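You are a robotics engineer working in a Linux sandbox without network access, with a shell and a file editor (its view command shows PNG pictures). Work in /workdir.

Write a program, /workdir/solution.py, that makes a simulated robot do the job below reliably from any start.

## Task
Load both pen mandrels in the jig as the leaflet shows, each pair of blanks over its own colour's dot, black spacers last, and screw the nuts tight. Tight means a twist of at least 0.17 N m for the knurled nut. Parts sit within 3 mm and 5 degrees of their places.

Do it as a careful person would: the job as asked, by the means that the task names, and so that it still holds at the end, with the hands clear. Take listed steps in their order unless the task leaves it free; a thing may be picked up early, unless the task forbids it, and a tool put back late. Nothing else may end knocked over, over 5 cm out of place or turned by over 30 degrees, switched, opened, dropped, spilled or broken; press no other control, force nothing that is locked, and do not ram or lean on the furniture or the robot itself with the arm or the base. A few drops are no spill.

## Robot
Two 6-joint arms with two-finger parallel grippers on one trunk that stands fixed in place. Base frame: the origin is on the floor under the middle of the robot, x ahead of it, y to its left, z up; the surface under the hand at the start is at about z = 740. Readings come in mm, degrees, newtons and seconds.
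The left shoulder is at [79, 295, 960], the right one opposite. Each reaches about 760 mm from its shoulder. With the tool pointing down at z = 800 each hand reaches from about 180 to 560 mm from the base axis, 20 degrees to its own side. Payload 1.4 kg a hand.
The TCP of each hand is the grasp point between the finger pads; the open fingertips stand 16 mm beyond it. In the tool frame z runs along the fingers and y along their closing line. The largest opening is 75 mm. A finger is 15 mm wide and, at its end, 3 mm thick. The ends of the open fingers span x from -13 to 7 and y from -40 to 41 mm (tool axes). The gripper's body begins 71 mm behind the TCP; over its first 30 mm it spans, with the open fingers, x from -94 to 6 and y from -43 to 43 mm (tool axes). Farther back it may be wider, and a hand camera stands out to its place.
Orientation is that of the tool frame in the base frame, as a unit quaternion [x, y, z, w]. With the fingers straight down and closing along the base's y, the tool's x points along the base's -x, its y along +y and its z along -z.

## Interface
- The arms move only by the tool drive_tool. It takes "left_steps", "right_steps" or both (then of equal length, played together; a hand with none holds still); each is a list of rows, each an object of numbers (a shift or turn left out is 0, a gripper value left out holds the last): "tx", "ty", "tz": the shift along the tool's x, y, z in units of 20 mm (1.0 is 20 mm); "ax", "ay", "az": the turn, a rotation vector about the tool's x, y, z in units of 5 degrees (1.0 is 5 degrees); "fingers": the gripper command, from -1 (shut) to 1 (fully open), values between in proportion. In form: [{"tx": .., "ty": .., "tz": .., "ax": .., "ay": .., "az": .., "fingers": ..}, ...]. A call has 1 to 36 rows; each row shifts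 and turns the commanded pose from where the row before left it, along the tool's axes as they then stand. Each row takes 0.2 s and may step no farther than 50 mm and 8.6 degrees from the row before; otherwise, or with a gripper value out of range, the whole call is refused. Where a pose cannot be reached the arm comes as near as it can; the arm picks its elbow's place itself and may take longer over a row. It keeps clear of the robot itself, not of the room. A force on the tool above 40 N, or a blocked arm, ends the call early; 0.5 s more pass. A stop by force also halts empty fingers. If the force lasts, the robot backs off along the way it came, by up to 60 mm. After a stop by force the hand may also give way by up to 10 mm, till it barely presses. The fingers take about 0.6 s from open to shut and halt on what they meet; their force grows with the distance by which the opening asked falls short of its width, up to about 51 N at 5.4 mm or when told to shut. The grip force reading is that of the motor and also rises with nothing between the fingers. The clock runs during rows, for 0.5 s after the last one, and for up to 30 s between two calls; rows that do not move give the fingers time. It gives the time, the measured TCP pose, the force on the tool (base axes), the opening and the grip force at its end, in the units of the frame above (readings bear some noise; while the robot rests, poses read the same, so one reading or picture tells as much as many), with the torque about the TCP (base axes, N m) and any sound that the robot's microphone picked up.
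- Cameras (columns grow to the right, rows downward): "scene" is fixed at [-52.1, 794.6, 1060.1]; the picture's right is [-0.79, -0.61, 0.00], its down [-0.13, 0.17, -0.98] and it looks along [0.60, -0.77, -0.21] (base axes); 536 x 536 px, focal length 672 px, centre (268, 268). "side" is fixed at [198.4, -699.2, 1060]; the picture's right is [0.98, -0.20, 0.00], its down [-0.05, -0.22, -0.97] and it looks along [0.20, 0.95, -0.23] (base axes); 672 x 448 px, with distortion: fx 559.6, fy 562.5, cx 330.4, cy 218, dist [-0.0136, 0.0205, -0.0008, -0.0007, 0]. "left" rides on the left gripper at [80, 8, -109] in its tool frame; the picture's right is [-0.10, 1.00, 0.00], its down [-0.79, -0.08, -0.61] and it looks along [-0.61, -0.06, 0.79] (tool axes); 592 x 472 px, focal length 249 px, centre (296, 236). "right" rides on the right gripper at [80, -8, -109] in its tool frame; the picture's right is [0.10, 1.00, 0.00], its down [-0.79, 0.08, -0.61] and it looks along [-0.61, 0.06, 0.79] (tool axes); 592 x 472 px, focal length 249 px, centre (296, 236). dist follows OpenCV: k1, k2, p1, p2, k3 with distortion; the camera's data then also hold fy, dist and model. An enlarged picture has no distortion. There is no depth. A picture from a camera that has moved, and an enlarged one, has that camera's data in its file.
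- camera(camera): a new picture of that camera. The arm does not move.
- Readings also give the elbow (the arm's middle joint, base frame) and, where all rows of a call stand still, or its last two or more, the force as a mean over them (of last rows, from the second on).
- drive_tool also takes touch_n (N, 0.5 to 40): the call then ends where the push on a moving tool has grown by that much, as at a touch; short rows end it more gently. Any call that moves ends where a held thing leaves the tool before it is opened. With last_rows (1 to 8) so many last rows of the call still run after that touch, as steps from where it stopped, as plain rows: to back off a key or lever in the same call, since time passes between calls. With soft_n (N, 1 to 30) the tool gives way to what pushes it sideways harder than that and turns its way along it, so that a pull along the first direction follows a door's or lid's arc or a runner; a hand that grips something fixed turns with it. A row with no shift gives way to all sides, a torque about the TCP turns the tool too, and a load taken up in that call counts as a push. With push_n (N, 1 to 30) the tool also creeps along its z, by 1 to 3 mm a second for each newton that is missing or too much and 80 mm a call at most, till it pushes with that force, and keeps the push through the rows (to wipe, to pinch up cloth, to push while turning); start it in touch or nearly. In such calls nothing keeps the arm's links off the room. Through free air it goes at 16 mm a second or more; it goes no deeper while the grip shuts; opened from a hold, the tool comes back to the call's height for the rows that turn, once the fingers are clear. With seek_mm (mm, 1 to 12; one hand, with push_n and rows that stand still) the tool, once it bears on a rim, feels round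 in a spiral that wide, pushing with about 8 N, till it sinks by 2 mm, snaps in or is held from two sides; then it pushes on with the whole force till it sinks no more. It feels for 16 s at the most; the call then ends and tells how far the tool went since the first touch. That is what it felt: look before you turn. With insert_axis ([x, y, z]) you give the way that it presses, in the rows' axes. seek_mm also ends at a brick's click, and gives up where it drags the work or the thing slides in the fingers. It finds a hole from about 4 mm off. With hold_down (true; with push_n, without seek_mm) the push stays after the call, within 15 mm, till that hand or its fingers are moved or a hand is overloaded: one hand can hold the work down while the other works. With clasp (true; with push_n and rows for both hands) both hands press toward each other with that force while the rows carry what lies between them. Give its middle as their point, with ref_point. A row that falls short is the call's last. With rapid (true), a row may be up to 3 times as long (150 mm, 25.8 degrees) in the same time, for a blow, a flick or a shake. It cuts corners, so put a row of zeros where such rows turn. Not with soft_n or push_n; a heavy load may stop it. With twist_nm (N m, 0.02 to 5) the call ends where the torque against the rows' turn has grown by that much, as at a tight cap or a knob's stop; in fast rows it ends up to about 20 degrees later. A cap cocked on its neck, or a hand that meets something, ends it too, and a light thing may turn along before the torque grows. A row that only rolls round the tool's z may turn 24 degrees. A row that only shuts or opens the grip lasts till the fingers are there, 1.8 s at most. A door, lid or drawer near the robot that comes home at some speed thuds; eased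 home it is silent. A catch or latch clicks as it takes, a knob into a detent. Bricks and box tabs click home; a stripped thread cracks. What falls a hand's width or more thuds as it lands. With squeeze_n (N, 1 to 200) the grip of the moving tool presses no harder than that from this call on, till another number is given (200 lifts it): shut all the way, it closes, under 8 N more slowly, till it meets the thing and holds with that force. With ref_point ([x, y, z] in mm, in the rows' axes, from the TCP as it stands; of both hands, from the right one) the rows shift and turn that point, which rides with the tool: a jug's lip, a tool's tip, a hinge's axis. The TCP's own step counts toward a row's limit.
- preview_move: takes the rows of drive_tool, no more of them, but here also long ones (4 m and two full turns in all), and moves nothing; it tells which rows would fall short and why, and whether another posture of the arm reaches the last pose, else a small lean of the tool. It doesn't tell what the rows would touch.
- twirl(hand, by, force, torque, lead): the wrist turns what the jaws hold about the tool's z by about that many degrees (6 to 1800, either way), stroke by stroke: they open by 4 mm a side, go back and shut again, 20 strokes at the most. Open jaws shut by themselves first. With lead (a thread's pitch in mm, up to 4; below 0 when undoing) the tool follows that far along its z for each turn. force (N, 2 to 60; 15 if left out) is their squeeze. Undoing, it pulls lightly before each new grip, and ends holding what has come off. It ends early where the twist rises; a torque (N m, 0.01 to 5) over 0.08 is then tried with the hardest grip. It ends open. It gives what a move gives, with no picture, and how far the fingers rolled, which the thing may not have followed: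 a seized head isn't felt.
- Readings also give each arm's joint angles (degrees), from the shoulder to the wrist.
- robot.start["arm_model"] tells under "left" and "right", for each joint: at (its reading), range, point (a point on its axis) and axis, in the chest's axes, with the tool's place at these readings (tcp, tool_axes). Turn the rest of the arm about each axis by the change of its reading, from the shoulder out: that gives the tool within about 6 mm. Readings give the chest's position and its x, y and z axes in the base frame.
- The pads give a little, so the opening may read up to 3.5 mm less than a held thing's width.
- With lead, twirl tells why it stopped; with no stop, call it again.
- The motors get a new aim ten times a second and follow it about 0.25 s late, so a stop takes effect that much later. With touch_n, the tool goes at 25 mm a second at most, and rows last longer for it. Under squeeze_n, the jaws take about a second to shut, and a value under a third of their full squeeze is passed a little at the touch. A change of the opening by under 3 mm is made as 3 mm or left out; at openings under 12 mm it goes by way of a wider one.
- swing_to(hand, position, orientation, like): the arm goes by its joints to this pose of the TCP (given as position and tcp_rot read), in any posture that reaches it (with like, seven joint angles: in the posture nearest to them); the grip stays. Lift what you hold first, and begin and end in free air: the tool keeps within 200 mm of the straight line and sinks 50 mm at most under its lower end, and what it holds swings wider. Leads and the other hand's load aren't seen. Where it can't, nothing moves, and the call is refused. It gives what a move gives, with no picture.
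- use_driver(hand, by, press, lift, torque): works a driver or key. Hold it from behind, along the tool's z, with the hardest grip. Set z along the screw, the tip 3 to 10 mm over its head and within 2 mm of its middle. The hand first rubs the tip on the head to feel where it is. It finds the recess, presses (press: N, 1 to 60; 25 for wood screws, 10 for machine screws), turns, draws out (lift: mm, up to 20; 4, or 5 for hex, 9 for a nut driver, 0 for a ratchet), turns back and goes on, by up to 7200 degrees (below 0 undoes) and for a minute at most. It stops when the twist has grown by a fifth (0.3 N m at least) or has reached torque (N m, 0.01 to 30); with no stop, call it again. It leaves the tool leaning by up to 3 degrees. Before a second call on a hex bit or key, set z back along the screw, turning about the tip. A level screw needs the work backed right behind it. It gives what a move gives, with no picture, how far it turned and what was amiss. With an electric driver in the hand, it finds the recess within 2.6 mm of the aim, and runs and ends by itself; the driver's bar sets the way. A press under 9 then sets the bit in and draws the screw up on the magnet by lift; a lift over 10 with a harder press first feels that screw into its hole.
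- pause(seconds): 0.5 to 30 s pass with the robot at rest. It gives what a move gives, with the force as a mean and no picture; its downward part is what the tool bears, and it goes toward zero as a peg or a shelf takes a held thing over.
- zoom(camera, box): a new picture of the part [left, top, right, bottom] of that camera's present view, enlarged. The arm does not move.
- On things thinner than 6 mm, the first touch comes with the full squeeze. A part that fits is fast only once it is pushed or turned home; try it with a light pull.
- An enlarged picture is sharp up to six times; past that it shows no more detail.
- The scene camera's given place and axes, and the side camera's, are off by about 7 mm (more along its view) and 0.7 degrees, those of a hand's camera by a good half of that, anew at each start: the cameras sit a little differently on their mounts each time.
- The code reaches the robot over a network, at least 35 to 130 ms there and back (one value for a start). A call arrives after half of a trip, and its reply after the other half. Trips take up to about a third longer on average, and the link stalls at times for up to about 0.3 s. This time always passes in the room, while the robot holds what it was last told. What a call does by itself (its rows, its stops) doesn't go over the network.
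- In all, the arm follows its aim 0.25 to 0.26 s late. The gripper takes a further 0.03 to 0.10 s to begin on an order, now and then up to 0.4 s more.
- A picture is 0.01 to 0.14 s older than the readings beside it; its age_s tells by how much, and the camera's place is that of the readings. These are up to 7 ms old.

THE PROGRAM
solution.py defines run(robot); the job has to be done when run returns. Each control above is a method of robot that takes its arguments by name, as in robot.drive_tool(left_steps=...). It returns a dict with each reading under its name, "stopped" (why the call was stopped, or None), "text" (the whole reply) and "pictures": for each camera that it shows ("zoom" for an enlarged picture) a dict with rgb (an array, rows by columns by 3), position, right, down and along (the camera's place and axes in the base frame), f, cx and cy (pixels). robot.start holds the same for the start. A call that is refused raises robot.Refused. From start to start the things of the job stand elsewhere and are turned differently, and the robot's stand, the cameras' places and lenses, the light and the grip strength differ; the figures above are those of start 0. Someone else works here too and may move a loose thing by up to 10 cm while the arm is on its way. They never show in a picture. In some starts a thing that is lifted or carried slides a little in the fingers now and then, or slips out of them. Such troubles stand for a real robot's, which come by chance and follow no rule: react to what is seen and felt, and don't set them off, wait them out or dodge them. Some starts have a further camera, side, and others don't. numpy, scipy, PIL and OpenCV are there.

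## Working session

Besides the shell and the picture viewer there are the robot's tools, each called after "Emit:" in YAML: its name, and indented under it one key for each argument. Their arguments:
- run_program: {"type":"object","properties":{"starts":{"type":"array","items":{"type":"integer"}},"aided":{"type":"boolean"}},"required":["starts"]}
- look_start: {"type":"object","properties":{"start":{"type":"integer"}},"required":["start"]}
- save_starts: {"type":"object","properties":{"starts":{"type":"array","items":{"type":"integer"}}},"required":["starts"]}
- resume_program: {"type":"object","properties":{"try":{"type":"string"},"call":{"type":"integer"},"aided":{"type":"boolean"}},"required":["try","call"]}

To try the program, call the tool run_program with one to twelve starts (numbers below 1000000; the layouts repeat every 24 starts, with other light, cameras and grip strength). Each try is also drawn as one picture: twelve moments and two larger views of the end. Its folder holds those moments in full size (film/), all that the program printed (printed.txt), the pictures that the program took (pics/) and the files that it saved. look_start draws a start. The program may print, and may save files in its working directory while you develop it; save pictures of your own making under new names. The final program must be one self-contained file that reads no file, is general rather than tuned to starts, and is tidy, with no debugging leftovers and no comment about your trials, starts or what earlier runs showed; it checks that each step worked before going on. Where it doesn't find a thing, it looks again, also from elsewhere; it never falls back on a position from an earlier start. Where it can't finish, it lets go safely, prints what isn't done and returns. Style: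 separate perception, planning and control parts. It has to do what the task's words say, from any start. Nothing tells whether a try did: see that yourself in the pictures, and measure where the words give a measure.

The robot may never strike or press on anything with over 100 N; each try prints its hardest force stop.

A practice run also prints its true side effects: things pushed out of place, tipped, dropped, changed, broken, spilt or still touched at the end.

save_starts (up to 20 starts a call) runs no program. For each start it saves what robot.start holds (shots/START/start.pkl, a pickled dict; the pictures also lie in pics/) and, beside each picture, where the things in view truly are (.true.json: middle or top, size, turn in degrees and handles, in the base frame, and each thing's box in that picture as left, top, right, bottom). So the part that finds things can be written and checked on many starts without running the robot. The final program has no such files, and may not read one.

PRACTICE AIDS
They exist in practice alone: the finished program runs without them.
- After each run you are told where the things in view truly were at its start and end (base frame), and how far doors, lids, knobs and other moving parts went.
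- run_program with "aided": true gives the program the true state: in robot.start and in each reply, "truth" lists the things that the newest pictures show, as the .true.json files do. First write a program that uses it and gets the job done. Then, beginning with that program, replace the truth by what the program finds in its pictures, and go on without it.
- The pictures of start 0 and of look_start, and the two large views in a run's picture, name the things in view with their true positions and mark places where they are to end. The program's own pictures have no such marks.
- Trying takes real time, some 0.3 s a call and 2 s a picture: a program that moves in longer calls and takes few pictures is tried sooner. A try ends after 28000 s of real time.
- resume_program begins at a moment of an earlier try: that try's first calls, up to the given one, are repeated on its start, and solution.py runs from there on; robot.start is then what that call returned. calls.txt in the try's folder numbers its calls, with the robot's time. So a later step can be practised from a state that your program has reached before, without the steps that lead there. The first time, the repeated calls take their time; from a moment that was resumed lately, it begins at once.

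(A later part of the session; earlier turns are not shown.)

```bash
cd /workdir; cat src/g_skills.py
```

```text
# ======================================================================================
# Skills
# ======================================================================================

LOOSE_SQUEEZE, GENTLE_SQUEEZE, USUAL_SQUEEZE, FULL_SQUEEZE = 1, 10, 22, 200
SQUEEZE = {"mandrel": FULL_SQUEEZE, "nut": 30}
SNUG, TIGHT = 0.13, 0.28                                 # N m; the job asks for 0.17 at least
NUT_GAP = 46.0
CARRIED = TABLE + JIG_HEIGHT + 14                        # the height of a carried mandrel's lower end
HIGHEST_HOLD = 148.0                                     # on a mandrel; from higher, its hexagon is out of sight
HANGING_HOLD = 172.0                                     # from here up, its tip clears the palm of an upright hand
READY = 7.0                                              # over the tip, which a held part then leaves in sight


def tip_of(stack, bare=MANDREL - 40):
    """A mandrel with the piece to aim by: its tip, or the spacer right under it."""
    if stack.needs == "nut":
        low = stack.filled - HEIGHTS["spacer"]
        return replace(stack.bodies[0], feature=partial(raised_contour, kind="spacer", low=low), pivot=low + 8)
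    return replace(stack.bodies[0], feature=partial(tip_contour, bare=max(bare, stack.filled + 2)), pivot=MANDREL - 6)


class Worker:
    """What one arm can do with the parts."""

    def __init__(self, arm, world):
        self.arm, self.world = arm, world
        self.gripped = None                              # the load as the fingers closed on it

    # ---- Looking

    def look(self, body, radius, turning=(0, 0, 0), farther=0.03, least=0.55, held=False):
        """A close look at a body that lies within radius mm of where it is thought to be."""
        arm = self.arm
        view = arm.close_view(contour(body, arm.frame.eye)[0], radius)
        screens = [other for other in self.world.of_kind("mandrel", *PARTS) if level_distance(other.at, body.at) > 14
                   and level_distance(other.at, view.eye) < level_distance(body.at, view.eye)]
        for screen in screens + [arm.held] if arm.load and not held else screens:
            for hull in hulls_of(screen):
                view.hide(hull)
        found = locate(body, view, radius, turning, farther, 1.5 * (held and body.height > 30))
        if body.kind == "mandrel" and body.lying:        # its rod looks the same all along
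            found = found.moved(found.axes[:, 2] * ((body.middle - found.middle) @ found.axes[:, 2]))
        if found.score < least:
            raise Unseen(f"the {body.kind} is not seen where it should be")
        return Fix(found, unit(found.middle - view.eye), 1.0 if body.kind in PARTS or body.feature else 2.0)

    def holds(self):
        load = self.arm.load
        return load is not None and self.arm.gap > min(width_of(load), load.height) - 4

    @property
    def held_at(self):
        """How far from its lower end the mandrel is held."""
        return self.arm.load.local(ROD_PINCH)[2]

    def find_held_mandrel(self, sunk):
        """Look for the mandrel where it was, then wherever it may have slid, swung and rolled to."""
        arm, hangs = self.arm, self.held_at > HANGING_HOLD
        held = collar_of(arm.held, SOCKET_DEPTH + 2) if sunk and not hangs else shank_of(arm.held)
        pinch = carried(arm.pose, arm.load.point([[0, 0, self.held_at]]) * [1, 0, 1])[0]
        view = arm.close_view(pinch - np.outer([100, 225] if hangs else [20, 105], held.axes[:, 2]), 40 if hangs else 22)
        search = partial(find_pinched, held, pinch, arm.pose[:3, 1], view)
        found = search(self.held_at + evenly(3, 1.5), evenly(1.5, 1.5), evenly(8, 8))
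        if found.score < 0.72:
            holds, swings = (np.arange(165, 237, 5), evenly(21, 1.2)) if hangs else (np.arange(85, 170, 2.5), evenly(24, 3))
            other = search(holds, swings, np.arange(-30, 30, 7.5))
            if other.score > found.score + 0.03 + sunk * np.linalg.norm(other.axes[:, 2] - held.axes[:, 2]):
                found = other
        if found.score > 0.5:
            return found
        if not hangs and shows_bare_rod(held, pinch, view):
            raise Slid("the mandrel has slid through the fingers")
        raise Unseen("the mandrel is not seen in the hand")

    def find_held_part(self, turning):
        """Look for the part where it was, then where it may have slid or swung to."""
        held, pads = self.arm.held, self.arm.pose[:3, 1]
        axis, clear = held.axes[:, 2], 0.48 if held.kind == "steel" else 0.58
        fixes = [self.look(held, 6, turning * axis, farther=0.0, least=0.0, held=True)]
        for swing in (0, 18):
            if fixes[-1].body.score > clear:
                break
            rough = self.look(held.moved(-5 * UP), 15, swing * pads, least=0.0, held=True).body
            fixes.append(self.look(rough, 4, swing / 4 * pads, farther=0.0, least=0.0, held=True))
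            fixes[-1].body.score -= 0.08 * bool(swing)
        fix = max(fixes, key=lambda each: each.body.score)
        if fix.body.score < 0.33:
            raise Unseen(f"the {held.kind} is not seen in the hand")
        found, gripped = fix.body, self.gripped.posed(self.arm.pose @ self.gripped.pose)
        if found.axes[:, 2] @ gripped.axes[:, 2] < 0.998:
            return found
        expected = gripped.moved(axis * ((found.at - gripped.at) @ axis))   # unless it has swung, the grip tells its distance too
        blend = combined([Fix(expected, fix.sight, 0.5), fix], 0.5)
        return found.moved(fix.sight * ((blend.middle - found.middle) @ fix.sight))

    def look_at_load(self, turning=0.0, sunk=False):
        """Correct where the held thing sits between the fingers."""
        arm = self.arm
        if not self.holds():
            raise Trouble(f"the {arm.load.kind} is not in the hand")
        found = self.find_held_mandrel(sunk) if arm.load.kind == "mandrel" else self.find_held_part(turning)
        print("   load", (found.at - arm.held.at).round(1), turn_of(found.axes @ arm.held.axes.T).round(1), "%.2f" % found.score)
        arm.load = found.posed(np.linalg.inv(arm.pose) @ found.pose)

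    def watch_mandrel(self):
        """A mandrel that slides stays between the fingers, so only a look tells."""
        before = self.held_at
        try:
            self.look_at_load()
        except Slid:
            raise
        except Unseen:
            return
        if self.held_at > min(before + 8, HIGHEST_HOLD):
            raise Slid("the mandrel has slid in the fingers")

    def carry(self, pose):
        """Take the held thing through free air, to this pose of the tool."""
        self.arm.travel(self.arm.reach(pose), self.watch_mandrel if self.arm.load.kind == "mandrel" else None)

    def holding(self, pose):
        """The tool's pose that puts the held thing at this one."""
        return pose @ np.linalg.inv(self.arm.load.pose)

    # ---- Taking

    def close_on(self, body, grip):
        """Shut the fingers, which pull the body into line with their pads."""
        arm = self.arm
        arm.shut(SQUEEZE.get(body.kind, USUAL_SQUEEZE))
        least, most = [body.height if grip.endwise else width_of(body, askew) for askew in (0, 45 * bool(grip.askew))]
        if not least - 4 < arm.gap < most + 2.5:
            raise Trouble(f"the fingers did not close on the {body.kind} as they should")
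        arm.load = load = body.posed(np.linalg.inv(arm.pose) @ body.pose)
        if not grip.endwise:
            pinch = load.point([0, 0, grip.height])
            axes = turned(np.degrees(np.cross(load.axes[:, 2], unit(load.axes[:, 2] * [1, 0, 1])))) @ load.axes
            askew = wrap(bearing(axes[1]), 90) * (body.kind in BLANKS and not grip.askew)
            arm.load = replace(load, at=pinch * [1, 0, 1] - grip.height * axes[:, 2], axes=axes @ yawed(askew))
        self.gripped = arm.load

    def lift(self, part, grip, height):
        """Raise a part just gripped; if it has slid in the fingers, set it back."""
        arm = self.arm
        arm.straight(shifted(arm.pose, height * UP))
        self.look_at_load(45 * bool(grip.askew))
        if arm.load.local(grip.pinch)[2] > part.height + 1.5:
            arm.straight(shifted(arm.pose, min(part.middle[2] - arm.held.middle[2], 0) * UP), step=7)
            arm.open(arm.gap + 2 * JAW_ROOM)
            self.world.bodies.append(part)
            arm.back_off()
            raise Retry(f"the {part.kind} slid in the fingers")

    def raise_mandrel(self):
        """Lift the held mandrel over rack and jig."""
        arm = self.arm
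        for _ in range(3):
            arm.straight(shifted(arm.pose, max(CARRIED - arm.held.at[2], 0) * UP))
            self.look_at_load()
            if self.held_at > HIGHEST_HOLD:
                break
            if arm.held.at[2] > CARRIED - 8:
                return
        raise Slid("the mandrel has slid too far in the fingers")

    def hang_mandrel(self, *way):
        """Ease the grip, go this way and stand the hand up, so that the mandrel swings to hang under it."""
        arm, yaw, held_at = self.arm, self.arm.held.yaw, max(self.held_at, HANGING_HOLD + 1)
        arm.shut(LOOSE_SQUEEZE)
        arm.straight(*way, hanging_pose(arm, (arm.pose, *way)[-1]))
        arm.shut(FULL_SQUEEZE)
        plumb = pose_of(carried(arm.pose, np.array([ROD_PINCH]))[0] - held_at * UP, yawed(yaw))
        arm.load = arm.load.posed(np.linalg.inv(arm.pose) @ plumb)

    def come_from_the_side(self, mandrel, grip, azimuth):
        """Put the open fingers round a standing mandrel; returns it as it was seen."""
        arm, tool = self.arm, grip.tool(azimuth)
        arm.open(30)
        arm.travel(arm.reach(shifted(mandrel.pose @ tool, -STAND_OFF * forward(mandrel.pose @ tool))))
        fixes = [self.look(collar_of(mandrel), 12, 30 * UP)]
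        if abs(wrap(fixes[0].body.yaw - mandrel.yaw)) > 12:
            mandrel.at, mandrel.axes = fixes[0].body.at, fixes[0].body.axes
            raise Retry("the mandrel is turned")
        arm.straight(fixes[0].body.pose @ tool)
        found = combined(fixes + [self.look(fixes[0].body, 5, 3 * UP)])
        arm.settle(found.pose @ tool, 1.0, 2.5)
        return found

    def come_from_above(self, part, grip, azimuth):
        """Put the open fingers round a thing on the table; returns it as it was seen."""
        arm, tool, hover = self.arm, grip.tool(azimuth), hover_height(part, grip) * UP
        turning = UP * (10 if part.lying else 4 * (part.kind in BLANKS))
        if part.kind == "mandrel":
            part = rod_of(part, grip.height)
        arm.open(grip.opening(part))
        arm.travel(arm.reach(shifted(part.pose @ tool, hover)))
        least = 0.3 if part.lying and part.kind == "steel" else 0.55   # its flank mirrors the table
        fixes = [self.look(part, 12, turning, least=least)]
        found = combined([Fix(part, UP, 0.0), *fixes], 3.0)
        arm.settle(shifted(found.pose @ tool, hover), 2.0, 6.0, 2.0)
        low = 8 if self.world.by_a_foot(found) else np.clip(arm.nod_depth(1.5), 1 if found.kind in BLANKS and not found.lying else 3, 5)
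        arm.straight(arm.above(found.pose @ tool, low), step=7)
        for _ in range(3):
            with suppress(Trouble):                      # from this low, a neighbour may hide it
                fixes.append(self.look(found, 5, farther=0.0, least=min(least, 0.45)))
                found = combined(fixes)
            ready = arm.above(found.pose @ tool, low)
            if np.hypot(*arm.miss(ready)[:2]) < 1.5:
                break
            arm.settle(ready, 1.1, 2.5, 1.5)
        for _ in range(2):
            arm.nod(0.5 - arm.miss(found.pose @ tool)[2])
            if arm.miss(found.pose @ tool)[2] > -2.5:
                break
        print("   pick", arm.miss(found.pose @ tool)[:3])
        return found

    def draw_out(self, part, goal):
        """Where the foot of the jig or the rack is in the fingers' way, slide off it and drag the part along."""
        arm, way = self.arm, way_out(self.arm, self.world, part)
        arm.straight(shifted(goal, 7 * way), step=2.5)
        arm.shut(GENTLE_SQUEEZE)
        arm.straight(shifted(goal, 32 * way + UP), step=4)

    def take(self, body, grip, azimuth):
        arm, standing_mandrel = self.arm, body.kind == "mandrel" and not body.lying
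        found = (self.come_from_the_side if standing_mandrel else self.come_from_above)(body, grip, azimuth)
        body.at, body.axes = found.at, found.axes
        goal = found.pose @ grip.tool(azimuth)
        if self.world.by_a_foot(body) and np.linalg.norm(arm.miss(goal)[:3] / [5, 5, 3.5]) > 1:
            self.draw_out(body, goal)
            raise Trouble(f"the {body.kind} had to be drawn into the open")
        if np.linalg.norm(arm.miss(goal)[:3]) > 6:
            raise Retry(f"the fingers do not get round the {body.kind}")
        self.close_on(found, grip)
        self.world.bodies.remove(body)
        if standing_mandrel:
            self.raise_mandrel()
        elif body.kind == "mandrel":
            self.hang_mandrel(*shifted(raised(arm.chain, arm.pose, body, grip.height), 6 * UP))
        elif body.lying:
            arm.straight(shifted(arm.pose, (hover_height(body, grip) + 10) * UP))
        else:
            self.lift(body, grip, hover_height(body, grip) + 10)

    # ---- Fitting

    def upright_at(self, place, azimuth):
        """The pose of the held thing, upright at a place, with the fingers pointing along azimuth."""
        own = np.linalg.inv(self.arm.load.pose)
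        return pose_of(place, yawed(azimuth - bearing(forward(own))))

    def bring(self, pose, step=6.0):
        """Move the held thing straight to a pose; returns how far above it the thing stays."""
        self.arm.straight(self.holding(pose), step=step)
        return self.arm.held.at[2] - pose[2, 3]

    def retreat(self):
        self.arm.straight(shifted(self.arm.pose, -STAND_OFF * forward(self.arm.pose)))

    def let_go(self):
        self.arm.open(width_of(self.arm.load) + 2 * JAW_ROOM + 2)
        self.retreat()

    def resting_at(self, place, grip, azimuth):
        """The tool's pose that rests the held part at a place; where the hand can't get so low, the part leans."""
        if place.lying:
            return place.pose @ grip.tool(azimuth)
        azimuth += place.yaw + grip.askew
        tool = self.holding(self.upright_at(np.zeros(3), azimuth))
        lean = max(np.degrees(np.arccos(-tool[2, 2])) - steepest(place), 0)
        return pose_of(place.at + PARTS[place.kind][0] * np.sin(np.radians(lean)) * UP, turned(lean * heading(azimuth + 90))) @ tool

    def put_down(self, place, grip, azimuth):
        """Leave the held part on the table, as place shows it; returns it as it should now stand."""
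        arm, hover = self.arm, (place.height - grip.height + 27) * UP
        self.carry(shifted(self.resting_at(place, grip, azimuth), hover))
        with suppress(Unseen):                           # the table stops it in any case
            self.look_at_load()
        goal = self.resting_at(place, grip, azimuth)
        arm.straight(arm.above(goal, 6), step=7)
        arm.nod((1.5 if place.lying else 3) - arm.miss(goal)[2])
        part = Body(place.kind, np.r_[arm.held.at[:2], place.at[2]], yawed(arm.held.yaw))
        arm.open(grip.opening(part))
        arm.straight(shifted(arm.pose, hover), step=7)
        return part

    def see_standing(self, part):
        found = self.look(part, 9, 6 * UP * (part.kind in BLANKS)).body
        self.world.bodies.append(replace(found, at=np.r_[found.at[:2], part.at[2]]))

    def enter(self, mouth):
        """Feel the held mandrel's taper into a hole."""
        arm = self.arm
        self.carry(self.holding(shifted(mouth, 14 * UP)))
        for offset in feeling_round(2.5):
            self.look_at_load()
            arm.settle(self.holding(shifted(mouth, offset + 3 * UP)), 0.8, 3.0, point=arm.load.at)
            if self.bring(shifted(mouth, offset - 22 * UP)) < 6.5:
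                return
            self.bring(shifted(mouth, offset + 4 * UP))
        raise Trouble("the mandrel does not enter its hole")

    def stand_on_table(self):
        """Stand the held mandrel on a free spot."""
        arm = self.arm
        arm.straight(shifted(arm.pose, max(CARRIED - arm.held.at[2], 0) * UP))
        pose = parking_pose(arm, self.world)
        if pose is None:
            raise Barred("there is no place to stand the mandrel on")
        arm.travel(arm.reach(self.holding(shifted(pose, (CARRIED - TABLE) * UP))))
        self.bring(shifted(pose, 12 * UP))
        with suppress(Unseen):
            self.look_at_load()
        arm.settle(self.holding(shifted(pose, 8 * UP)), 4.0, 4.0, point=arm.load.at, tries=5)
        for depth in range(0, 70, 6):
            left = self.bring(shifted(pose, -depth * UP)) + depth
            print("   lower", depth, "%.1f" % left, arm.held.at.round(1), arm.held.axes[:, 2])
            if left > 5:
                break
        return Body("mandrel", arm.held.at * [1, 1, 0] + TABLE * UP, yawed(arm.held.yaw))

    def set_mandrel_aside(self):
        """Let go of a mandrel where it stands safely, so that it can be gripped anew."""
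        arm, hole = self.arm, None
        try:
            self.look_at_load(sunk=True)
            if arm.held.at[2] < TABLE + RACK_HEIGHT - 15 and self.held_at < HANGING_HOLD:
                hole = hole_under(self.world, arm.held.at)
        except Slid:                                     # it may reach down to the table
            longest = np.clip(arm.pose[2, 3] - TABLE, self.held_at, MANDREL)
            arm.load = arm.load.moved((self.held_at - longest) * arm.load.axes[:, 2])
            hole = hole_under(self.world, arm.pose[:3, 3])
            if hole is None:
                arm.straight(shifted(arm.pose, (CARRIED - TABLE) * UP))
                self.hang_mandrel()
                self.look_at_load()
        except Unseen:
            pass
        self.world.bodies.append(self.stand_on_table() if hole is None else Body("mandrel", hole, yawed(arm.held.yaw)))
        arm.open(FULL_GAP / 2)
        self.retreat()

    def find_socket(self, stack, tool):
        """Place a socket by looking past the held mandrel on both sides."""
        socket, fixes = Body("socket", stack.socket, self.world.jig.axes), []
        for pose in outlooks(self.arm, self.world, tool, socket.at):
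            self.carry(pose)
            fixes.append(self.look(socket, 9))
        if not fixes:
            raise Barred("there is no place from which to see the socket")
        return combined(fixes)

    def drops_home(self, mandrel):
        """Loosen the grip, in which a mandrel jams easily, and turn it till its hexagon falls into the socket."""
        arm, found = self.arm, self.arm.held
        for twist in (0, 7, -14, 21, -28):
            if twist:
                arm.shut(USUAL_SQUEEZE)
                arm.straight(swung(arm.pose, mandrel.at, twist), step=4)
            arm.open(2 * ROD_RADIUS + 2 * JAW_ROOM + 2)
            with suppress(Unseen):
                found = self.look(collar_of(mandrel, SOCKET_DEPTH + 2), 14, 30 * UP, least=0.45).body
            print("   stand", twist, (found.point(COLLAR_TOP * UP) - mandrel.point(COLLAR_TOP * UP)).round(1), "%.2f" % found.score)
            if found.at[2] - mandrel.at[2] < SOCKET_DEPTH / 2:
                return True
        mandrel.at, mandrel.axes = mandrel.at + SOCKET_DEPTH * UP, yawed(found.yaw)
        return False

    def insert_mandrel(self, stack, azimuth):
        arm, jig = self.arm, self.world.jig
        axes = self.upright_at(stack.socket, azimuth)[:3, :3]
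        axes = yawed(wrap(jig.yaw - bearing(axes[:, 0]), 60)) @ axes
        socket = self.find_socket(stack, self.holding(pose_of(stack.socket + 18 * UP, axes)))
        self.enter(pose_of(socket.at, axes))
        mandrel = Body("mandrel", socket.at - (SHANK + SOCKET_DEPTH) * UP, jig.axes)
        self.bring(pose_of(mandrel.at, axes))
        self.look_at_load(sunk=True)
        if np.linalg.norm((arm.held.point(SHANK * UP) - mandrel.point(SHANK * UP)) / [14, 14, 2 * SOCKET_DEPTH]) > 1:
            raise Trouble("the mandrel is not in its socket")
        self.world.bodies.append(mandrel)
        if not self.drops_home(mandrel):
            raise Retry("the mandrel stands too high in its socket")
        stack.bodies.append(mandrel)
        self.retreat()

    def aim_at_tip(self, stack, azimuth, offset):
        """Hold the part over the rod, from where a nod puts it on the tip; returns the tip's place."""
        arm, fixes = self.arm, [self.look(tip_of(stack), 10, least=0.3)]
        for attempt in range(8):
            tip = combined(fixes)
            ready = arm.above(self.holding(self.upright_at(tip.top + offset, azimuth)), READY)
            miss = arm.miss(ready, arm.load.at)
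            if attempt == 0:
                arm.straight(ready)
                self.look_at_load()
            elif np.hypot(*miss[:2]) < 0.7 + 0.05 * attempt and abs(miss[2]) < 2.5:
                break
            else:
                arm.settle(ready, 0.55, 2.0, 2.0, point=arm.load.at, tries=8)
            fixes.append(self.look(tip, 5, least=0.3))
        print("   tip", tip.top - stack.bodies[0].top, np.array([(f.body.top - tip.top) @ f.sight for f in fixes]).round(1), "%.2f" % min(f.body.score for f in fixes))
        return tip.top

    def engage(self, stack, azimuth):
        """Put the held part's bore over the rod's tip; a part that meets the tip slides ahead on it."""
        arm = self.arm
        self.carry(self.holding(self.upright_at(stack.bodies[0].top + 26 * UP, azimuth)))
        for ahead in (-0.4, -0.4, 1.4, -2.2, 3.2, -4.0):
            top = self.aim_at_tip(stack, azimuth, ahead * heading(azimuth))
            arm.nod(arm.held.at[2] - top[2] + 9)
            print("   engage", ahead, arm.held.at - top)
            if top[2] - arm.held.at[2] > 4.5 and level_distance(top, arm.held.at) < 5:
                return stack.shift(top - stack.bodies[0].top)
            arm.nod(-16)
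        raise Trouble(f"the {arm.load.kind} does not go onto the rod")

    def see_seated(self, stack, part):
        """Enter a part in its stack once it is seen to sit there."""
        arm, pose, blank = self.arm, self.arm.pose, part.kind in BLANKS
        for aside in (0, 25, -25):
            with suppress(Trouble):
                if aside:
                    arm.travel(arm.reach(shifted(pose, aside * pose[:3, 1] + 20 * UP - 10 * forward(pose))))
                found = self.look(part, 7, 45 * UP * blank, least=0.65 if blank else 0.42).body
                print("   seated %.2f" % found.score, found.at - part.at, "yaw %.0f" % wrap(found.yaw - self.world.jig.yaw, 90))
                if part.kind == "nut":
                    stack.threaded = found.at[2] > stack.thread_start[2] - 3
                    part.at = stack.thread_start if stack.threaded else stack.seat(part)
                if abs(part.at[2] - found.at[2]) < 5:
                    stack.bodies.append(part)
                    return self.world.bodies.append(part)
        raise Unseen(f"the {part.kind} is not seen on the rod")

    def look_on_rod(self, stack, kind, grip, azimuth):
        """A part that was lost at the rod may have slid down it."""
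        part = Body(kind, np.zeros(3), yawed(azimuth * (kind in BLANKS)))
        part.at = stack.thread_start if kind == "nut" else stack.seat(part)
        tool = pose_of(part.at, np.eye(3)) @ grip.tool(azimuth)
        rise = max(stack.entry(part)[2] - part.at[2] - 80, 0)
        self.arm.travel(self.arm.reach(shifted(tool, rise * UP - STAND_OFF * forward(tool))))
        with suppress(Unseen):
            self.see_seated(stack, part)

    def tip_comes_through(self, stack, start, depths):
        """Lower the held part to these depths, till the rod's tip is seen; tells whether it is over the bore."""
        for depth in depths:
            self.arm.straight(shifted(start, -depth * UP))
            with suppress(Unseen):
                apart = level_distance(self.look(tip_of(stack, MANDREL), 12, least=0.4).body.top, self.arm.held.top)
                print("   apart %.1f" % apart)
                return apart < 6.5
        return False

    def thread_part(self, stack, azimuth):
        """Lead the held part down the rod as far as the hand can go, and let it slide home."""
        arm = self.arm
        self.engage(stack, azimuth)
        top, seat = stack.bodies[0].top, stack.seat(arm.load)
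        start, part = self.holding(self.upright_at(top, azimuth)), arm.load.posed(self.upright_at(seat, azimuth))
        depth = free_depth(arm, start, top[2] - seat[2] - 2, self.world)
        if not self.tip_comes_through(stack, start, np.minimum(depth, part.height + THREAD + np.array([4, 14]))):
            arm.straight(shifted(start, 2 * READY * UP))
            raise Trouble(f"the rod is not seen to run through the {part.kind}")
        with suppress(Stopped):
            arm.straight(shifted(start, -depth * UP))
        print("   lowered", "%.0f of %.0f" % (depth, top[2] - seat[2]), arm.miss(shifted(start, -depth * UP))[:3].round(1))
        self.let_go()
        self.see_seated(stack, part)

    # ---- The nut

    def start_nut(self, stack, azimuth):
        """Slide the nut down to where the thread takes it, and give it its first turn."""
        arm = self.arm
        self.engage(stack, azimuth)
        seat = stack.thread_start
        start = self.holding(self.upright_at(seat - UP, azimuth))
        with suppress(Stopped):
            arm.nod(arm.held.at[2] - seat[2] + 3)
            arm.swing(start, seat, 0, max(free_turn(arm, start, seat, self.world.solids(stack.bodies)), -90), twist_nm=SNUG)
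        arm.open(NUT_GAP)
        arm.swing(start, seat, -arm.miss(start)[5], 0, 8)
        self.retreat()
        self.see_seated(stack, Body("nut", seat))

    def wrench(self, start, centre):
        """Turn a snug nut in small steps; returns the greatest twist that two readings agreed on."""
        arm = self.arm
        arm.swing(start, centre, 0, -6, 3)
        idle = max(0.02, arm.twist)
        arm.shut(FULL_SQUEEZE)
        twists = [0.0]
        for angle in np.arange(-6, -50, -2.0):
            arm.swing(start, centre, angle, angle - 2)
            twists.append(arm.twist - idle)
            if twists[-1] > TIGHT:
                arm.send([{}])
                twists[-1] = min(twists[-1], arm.twist - idle + 0.03)
            if twists[-1] > TIGHT or arm.gap < 2 * PARTS["nut"][0] - 4:
                break
        print("   wrench idle %.2f" % idle, np.array(twists))
        return max(twists)

    def come_to_nut(self, stack, tool):
        arm, nut = self.arm, stack.bodies[-1]
        arm.open(NUT_GAP)
        arm.travel(arm.reach(shifted(nut.pose @ tool, -STAND_OFF * forward(tool))))
        stack.shift(self.look(nut, 8, least=0.35).body.at - nut.at)
        arm.straight(nut.pose @ tool)

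    def line_up(self, stack, tool, look=True):
        """Centre the open fingers on the nut; returns the tool's pose."""
        arm, nut = self.arm, stack.bodies[-1]
        if look:
            arm.resync()
            with suppress(Unseen):
                stack.shift((self.look(nut, 4, farther=0.0, least=0.35).body.at - nut.at) * [0.5, 0.5, 1])
        arm.settle(nut.pose @ tool, 1.8, 3.0, 2.0, tries=5)
        return nut.pose @ tool

    def take_nut_off(self, stack, grip, azimuth):
        arm, tool = self.arm, grip.tool(azimuth)
        self.come_to_nut(stack, tool)
        self.line_up(stack, tool)
        self.close_on(stack.bodies[-1], grip)
        arm.straight(shifted(arm.pose, NUT_LIFT * UP), step=5)
        self.world.bodies.remove(stack.bodies.pop())
        self.look_at_load()

    def screw_down(self, stack, grip, azimuth):
        """Turn the nut stroke by stroke till it is snug, then wrench it tight."""
        arm, nut, tool = self.arm, stack.bodies[-1], grip.tool(azimuth)
        self.come_to_nut(stack, tool)
        sweep = partial(free_turn, arm, solids=self.world.solids(stack.bodies))
        twist = 0.0
        for stroke in range(12 + int(8 * 360 / max(-sweep(nut.pose @ tool, nut.at), 30))):
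            start = self.line_up(stack, tool, twist > SNUG or stroke % 3 == 0)
            try:
                if twist >= SNUG:
                    twist = self.wrench(start, nut.at)
                else:
                    arm.shut(USUAL_SQUEEZE)
                    arm.swing(start, nut.at, 0, sweep(start, nut.at), twist_nm=SNUG)
            except Stopped:
                twist = SNUG
            angle = -arm.miss(start)[5]
            print("   stroke", stroke, "%.0f" % angle, arm.gap, "%.2f" % twist, "over spacer %.1f" % (nut.at[2] - stack.bodies[-2].top[2]))
            nut.at = nut.at + angle / 360 * PITCH * UP
            arm.open(NUT_GAP)
            arm.swing(start, nut.at, angle, 0, 8)
            if twist > TIGHT:
                stack.tight = True
                return self.retreat()
        raise Trouble("the nut does not get tight")
```

```bash
cd /workdir; sed -n 298,505p src/d_planning.py
```

```text
    height: float
    pinch: tuple
    cost: float = 0.0
    lean: float = 0.0                                    # sideways; the closing fingers tip the thing by as much
    askew: float = 0.0                                   # from the faces of a blank
    spin: float = 0.0                                    # round the fingers

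    def tool(self, azimuth):
        """The tool's pose in the thing's axes."""
        axes = yawed(azimuth + self.askew) @ turned([self.lean, 0, 0]) @ tool_axes(0, self.tilt, self.spin)
        return pose_of(self.height * UP - axes @ self.pinch, axes)

    @property
    def endwise(self):
        return abs(self.spin) == 90

    def opening(self, body):
        """The gap with which the fingers come to a body."""
        return (body.height if self.endwise else width_of(body, self.askew)) + 2 * JAW_ROOM


def lying_grips(body):
    """The grips with which a thing that lies can be taken from above, to be stood up."""
    if body.kind == "mandrel":
        return [Grip(tilt, height, (-1, 0, 7), abs(tilt - 90) / 15 + abs(height - 200) / 15, spin=spin)
                for tilt, height, spin in product((55, 72, 90, 108, 125), (182, 196, 210), (0, 180))]
    if body.kind in BLANKS:
        return [Grip(tilt, 42, (0, 0, 10), (tilt - 58) / 4) for tilt in (58, 65, 72)]
    return [Grip(tilt, body.height / 2, (0, 0, 13), abs(tilt - 68) / 8 + abs(askew) / 6, askew=askew)
            for tilt, askew in product((60, 68, 76), (0, 15, -15))]


def shifting_grips(body):
    """The grips, across it or by its ends, with which a part that lies can be moved as it lies."""
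    grip, grips = partial(Grip, height=body.height / 2, pinch=(1.5, 0, 10 if body.kind in BLANKS else 12)), []
    for side, lean in product((1, -1), (-25, -12, 0, 14, 28, 42)):
        grips += [grip(90 + aside, cost=1 + abs(lean) / 20 + abs(aside) / 4, askew=-side * lean, spin=side * 90)
                  for aside in ((0,) if body.kind in BLANKS else (0, 15, -15))]
        grips += [grip(90 + side * lean, cost=abs(lean) / 20 + abs(askew) / 6, askew=askew, spin=90 - side * 90)
                  for askew in ((0,) if body.kind in BLANKS else (0, 18, -18))]
    return grips + [replace(each, pinch=SHALLOW_PINCH, cost=each.cost + 4) for each in grips if 42 in (abs(each.askew), abs(each.tilt - 90))]


def steepest(body):
    """How far the tool can lean while it stands a part on the table."""
    return 57 if body.kind in BLANKS else 47


def grips_for(body):
    """The grips with which a thing can be fitted."""
    if body.lying:
        return lying_grips(body)
    if body.kind == "mandrel":
        return [Grip(tilt, height, ROD_PINCH, abs(tilt - 62) / 10 + (height - 105) / 40)
                for tilt in (57, 62, 68, 75) for height in (105, 135)]
    if body.kind in BLANKS:
        return [Grip(tilt, height, (0, 0, 7), abs(tilt - 48) / 8 + (height - 30) / 10)
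                for tilt, height in ((30, 30), (37, 30), (43, 30), (48, 30), (52, 38), (43, 38), (57, 42))]
    return [Grip(tilt, 8.2 + 1.5 * (body.kind == "spacer"), (1.5, 0, 12), abs(tilt - 45) / 8) for tilt in (25, 32, 39, 45, 49)]


def relay_grips(body):
    """The grips with which a part can be moved to a better place."""
    if body.lying:
        return shifting_grips(body)
    tilts = (4, 15, 25, 32, 39, 45)
    if body.kind in BLANKS:
        return [Grip(tilt, 38, (0, 0, 7), abs(lean) / 3 + 3 * (askew != 0), lean, askew) for tilt in (*tilts, 52, 57)
                for lean, askew in ((0, 0), (10, 0), (-10, 0), (0, 22), (0, 45), (0, -22))]
    usual = [Grip(tilt, min(body.height - 3.3, height) + tilt / 90 + abs(lean) / 9, (1.5, 0, 12),
                  abs(lean) / 5 + (height - 8) / 4, lean)
             for tilt in tilts for lean in (0, 10, -10, 20, -20) for height in (8, 14)[:1 + (body.kind == "spacer")]]
    return (usual + [Grip(tilt, 8.2, SHALLOW_PINCH, 4) for tilt in (43, 48)]
            + [Grip(tilt, 8.2, (1.5, 0, 12), tilt / 15) for tilt in (56, 64) if body.at[2] > TABLE + 40])


WRENCH_GRIPS = [Grip(tilt, 5.5, (-2, 0, 5), abs(tilt - 45) / 10) for tilt in (39, 45, 52, 60)]


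def width_of(body, askew=0.0):
    """How far a body keeps the fingers apart."""
    across = np.abs(heading(askew * (body.kind in BLANKS))).sum()
    return 2 * across * (ROD_RADIUS if body.kind == "mandrel" else PARTS[body.kind][0])


def forward(poses):
    """The level direction in which the fingers point."""
    return unit(np.cross(poses[..., :3, 1], UP))


def slack_of(chain, joints):
    return np.minimum(joints - chain.limits[:, 0], chain.limits[:, 1] - joints).min(-1)


def stance_costs(chain, poses, stages, solids, gaps):
    """What it costs to work at each tool pose, by way of stages (back, up, least room); inf if barred."""
    costs, rows = np.zeros(poses.shape[:-2]), np.ones(poses.shape[:-2], bool)
    joints, gaps, elbow = chain.guess(poses), np.broadcast_to(gaps, costs.shape), 180.0
    for back, up, least in stages:
        joints[rows], reached = chain.solve(shifted(poses[rows], up * UP - back * forward(poses[rows])), joints[rows], 10)
        rows[rows], elbow = reached, np.minimum(elbow, joints[..., 2])
        if not rows.any():
            break
        room = clearance(chain, joints[rows], solids, gaps[rows], table=False)
        slack = slack_of(chain, joints[rows])
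        costs[rows] += 6 / np.clip(room - least + 1, 0.1, 14) + 3 / (np.minimum(slack, 15) + 1)
        rows[rows] = (room > least) & (slack > 1)
        if not rows.any():
            break
    stretch = np.maximum(level_distance(poses[..., :3, 3], chain.points[0]) - 500, 0) / 90
    costs += (np.abs(joints[..., 4] - 90) / 45) ** 2 + stretch ** 2 + np.clip((62 - elbow) / 10, 0, 2.5) ** 2
    return np.where(rows, costs, np.inf)


def hidden_share(chain, poses, body, solids):
    """How much of a part the solids hide from the camera at each tool pose."""
    eyes = (poses @ chain.mount())[..., None, :3, 3]
    radius, *ends = (PARTS[body.kind][0], 1, body.height) if body.kind in PARTS else (ROD_RADIUS, 175, 205)
    marks = body.point(np.vstack([arc(radius, z, 4)[:, :3] for z in np.linspace(*ends, 3)]))
    shares = np.linspace(0.05, 0.85, 18)[:, None, None, None, None]
    return (distances(marks + shares * (eyes - marks), solids) < 2).any(0).mean(-1)


def hover_height(body, grip):
    """How far above its grip the hand first stops."""
    return 30 if body.lying else body.height - grip.height + 22


def grip_costs(chain, world, body, grips, lenient):
    solids, costs = world.solids([body], lenient), np.full((len(grips), len(AZIMUTHS)), np.inf)
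    columns = AZIMUTHS == 90 if body.lying else AZIMUTHS % (90 if body.kind in BLANKS else 10) == 0
    poses = body.pose @ np.array([grip.tool(AZIMUTHS[columns]) for grip in grips])
    if body.kind == "mandrel" and not body.lying:
        stages, hidden = ((0, 0, 8), (STAND_OFF, 0, 8), (0, RACK_HEIGHT, 8)), 0.0
    else:
        high = np.array([hover_height(body, grip) for grip in grips])
        stages = ((0, 0, 2.5), (0, high.max() / 2, 2.5), (0, high.max(), 5))
        hidden = hidden_share(chain, shifted(poses, high[:, None, None] * UP), body, solids)
        hidden = np.where(hidden > 0.3, np.inf, 10 * hidden) + 2 * hidden_share(chain, poses, body, solids)
    gaps = np.c_[[grip.opening(body) for grip in grips]]
    costs[:, columns] = stance_costs(chain, poses, stages, solids, gaps) + hidden + world.misgivings(chain, poses)
    if body.kind == "mandrel" and body.lying:
        ways = np.array([raised(chain, pose, body, grip.height) for pose, grip in zip(poses[:, 0], grips)])
        costs[:, columns] += stance_costs(chain, ways, ((0, 0, 5),), solids, gaps).mean(1, keepdims=True) / 2
    return costs + np.c_[[grip.cost for grip in grips]]


def pick_costs(chain, world, body, grips):
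    """Costs of taking a body up, or of putting it down, by grip and azimuth."""
    costs = grip_costs(chain, world, body, grips, False)
    if body.kind in PARTS and (body.lying or distances(body.at[None], world.screens())[0] < PARTS[body.kind][0] + 6):
        return np.minimum(costs, grip_costs(chain, world, body, grips, True) + np.where(costs < np.inf, 2, 6))
    return costs


def way_out(arm, world, part):
    """The level direction in which the hand can draw a part farthest into the open."""
    shifts, solids = np.multiply.outer([12.0, 30.0], heading(AZIMUTHS)), world.solids([part])
    joints, reached = arm.chain.solve(shifted(arm.pose, shifts), arm.joints)
    room = (2 * distances(np.r_[part.middle[:2], TABLE + 4] + shifts, solids)
            + clearance(arm.chain, joints, solids, arm.gap, table=False))
    return heading(AZIMUTHS[np.where(reached, room, -FAR).sum(0).argmax()])


def standing_cost(arms, world, part):
    """What it costs to take a part that lies, so that it can be stood up."""
    return min(99, *(pick_costs(arm.chain, world, part, lying_grips(part)).min() for arm in arms))


def handier(arms, world, body):
    """A part that lies is the same from both ends; this gives it the way round that suits the hands."""
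    ways_round = [body, body.flipped()] if body.lying and body.kind in PARTS else []
    return min(ways_round, key=partial(standing_cost, arms, world), default=body)


def clockwise_runs(costs):
    """For how many azimuths in a row, clockwise from each, the costs stay low."""
    return np.cumprod([np.roll(costs < 9, k, -1) for k in range(16)], 0).sum(0)


def fit_costs(chain, world, body, grips, stack):
    """Costs of fitting a body at its place in the jig, by grip and by azimuth from the jig's x."""
    poses = pose_of(stack.entry(body), world.jig.axes) @ np.array([grip.tool(AZIMUTHS) for grip in grips])
    depth = min(stack.entry(body)[2] - stack.seat(body)[2], 80)
    solids = world.solids((body, *stack.bodies))
    stages = ((0, 32, 10), (0, 0, 10), (0, -depth / 2, 8), (0, -depth, 6), (STAND_OFF, -depth, 8))
    costs = stance_costs(chain, poses, stages, solids, width_of(body) + 2 * JAW_ROOM) + world.misgivings(chain, poses)
    if body.kind in BLANKS:
        costs += 6 * (AZIMUTHS % 90 > 0) + np.abs(wrap(AZIMUTHS, 90)) / 10
    if body.kind == "nut":                               # its first turn should be a long one
        steps = clockwise_runs(costs)
        costs = np.where(steps > 4, costs / 2 + (16 - steps) / 3, np.inf)
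    return costs


def outlooks(arm, world, tool, place):
    """Poses to both sides of this one from which the camera shows a place past what the hand holds."""
    ahead, found = forward(tool), []
    aside, back = np.array(list(product((45, 35, 25), range(70, 131, 10)))).T
    for left in (np.cross(UP, ahead), np.cross(ahead, UP)):
        poses = shifted(tool, np.outer(aside, left) - np.outer(back, ahead))
        cameras = poses @ arm.chain.mount()
        _, down, along = np.einsum("ni,nij->jn", place - cameras[:, :3, 3], cameras[:, :3, :3])
        joints, reached = arm.chain.solve(poses)
        room = clearance(arm.chain, joints, world.solids(), arm.gap, arm.load)
        usable = reached & (room > 10) & (down > -0.8 * along)
        if usable.any():
            found.append(poses[usable][(np.minimum(room, 17) + aside / 4 - back / 20)[usable].argmax()])
```

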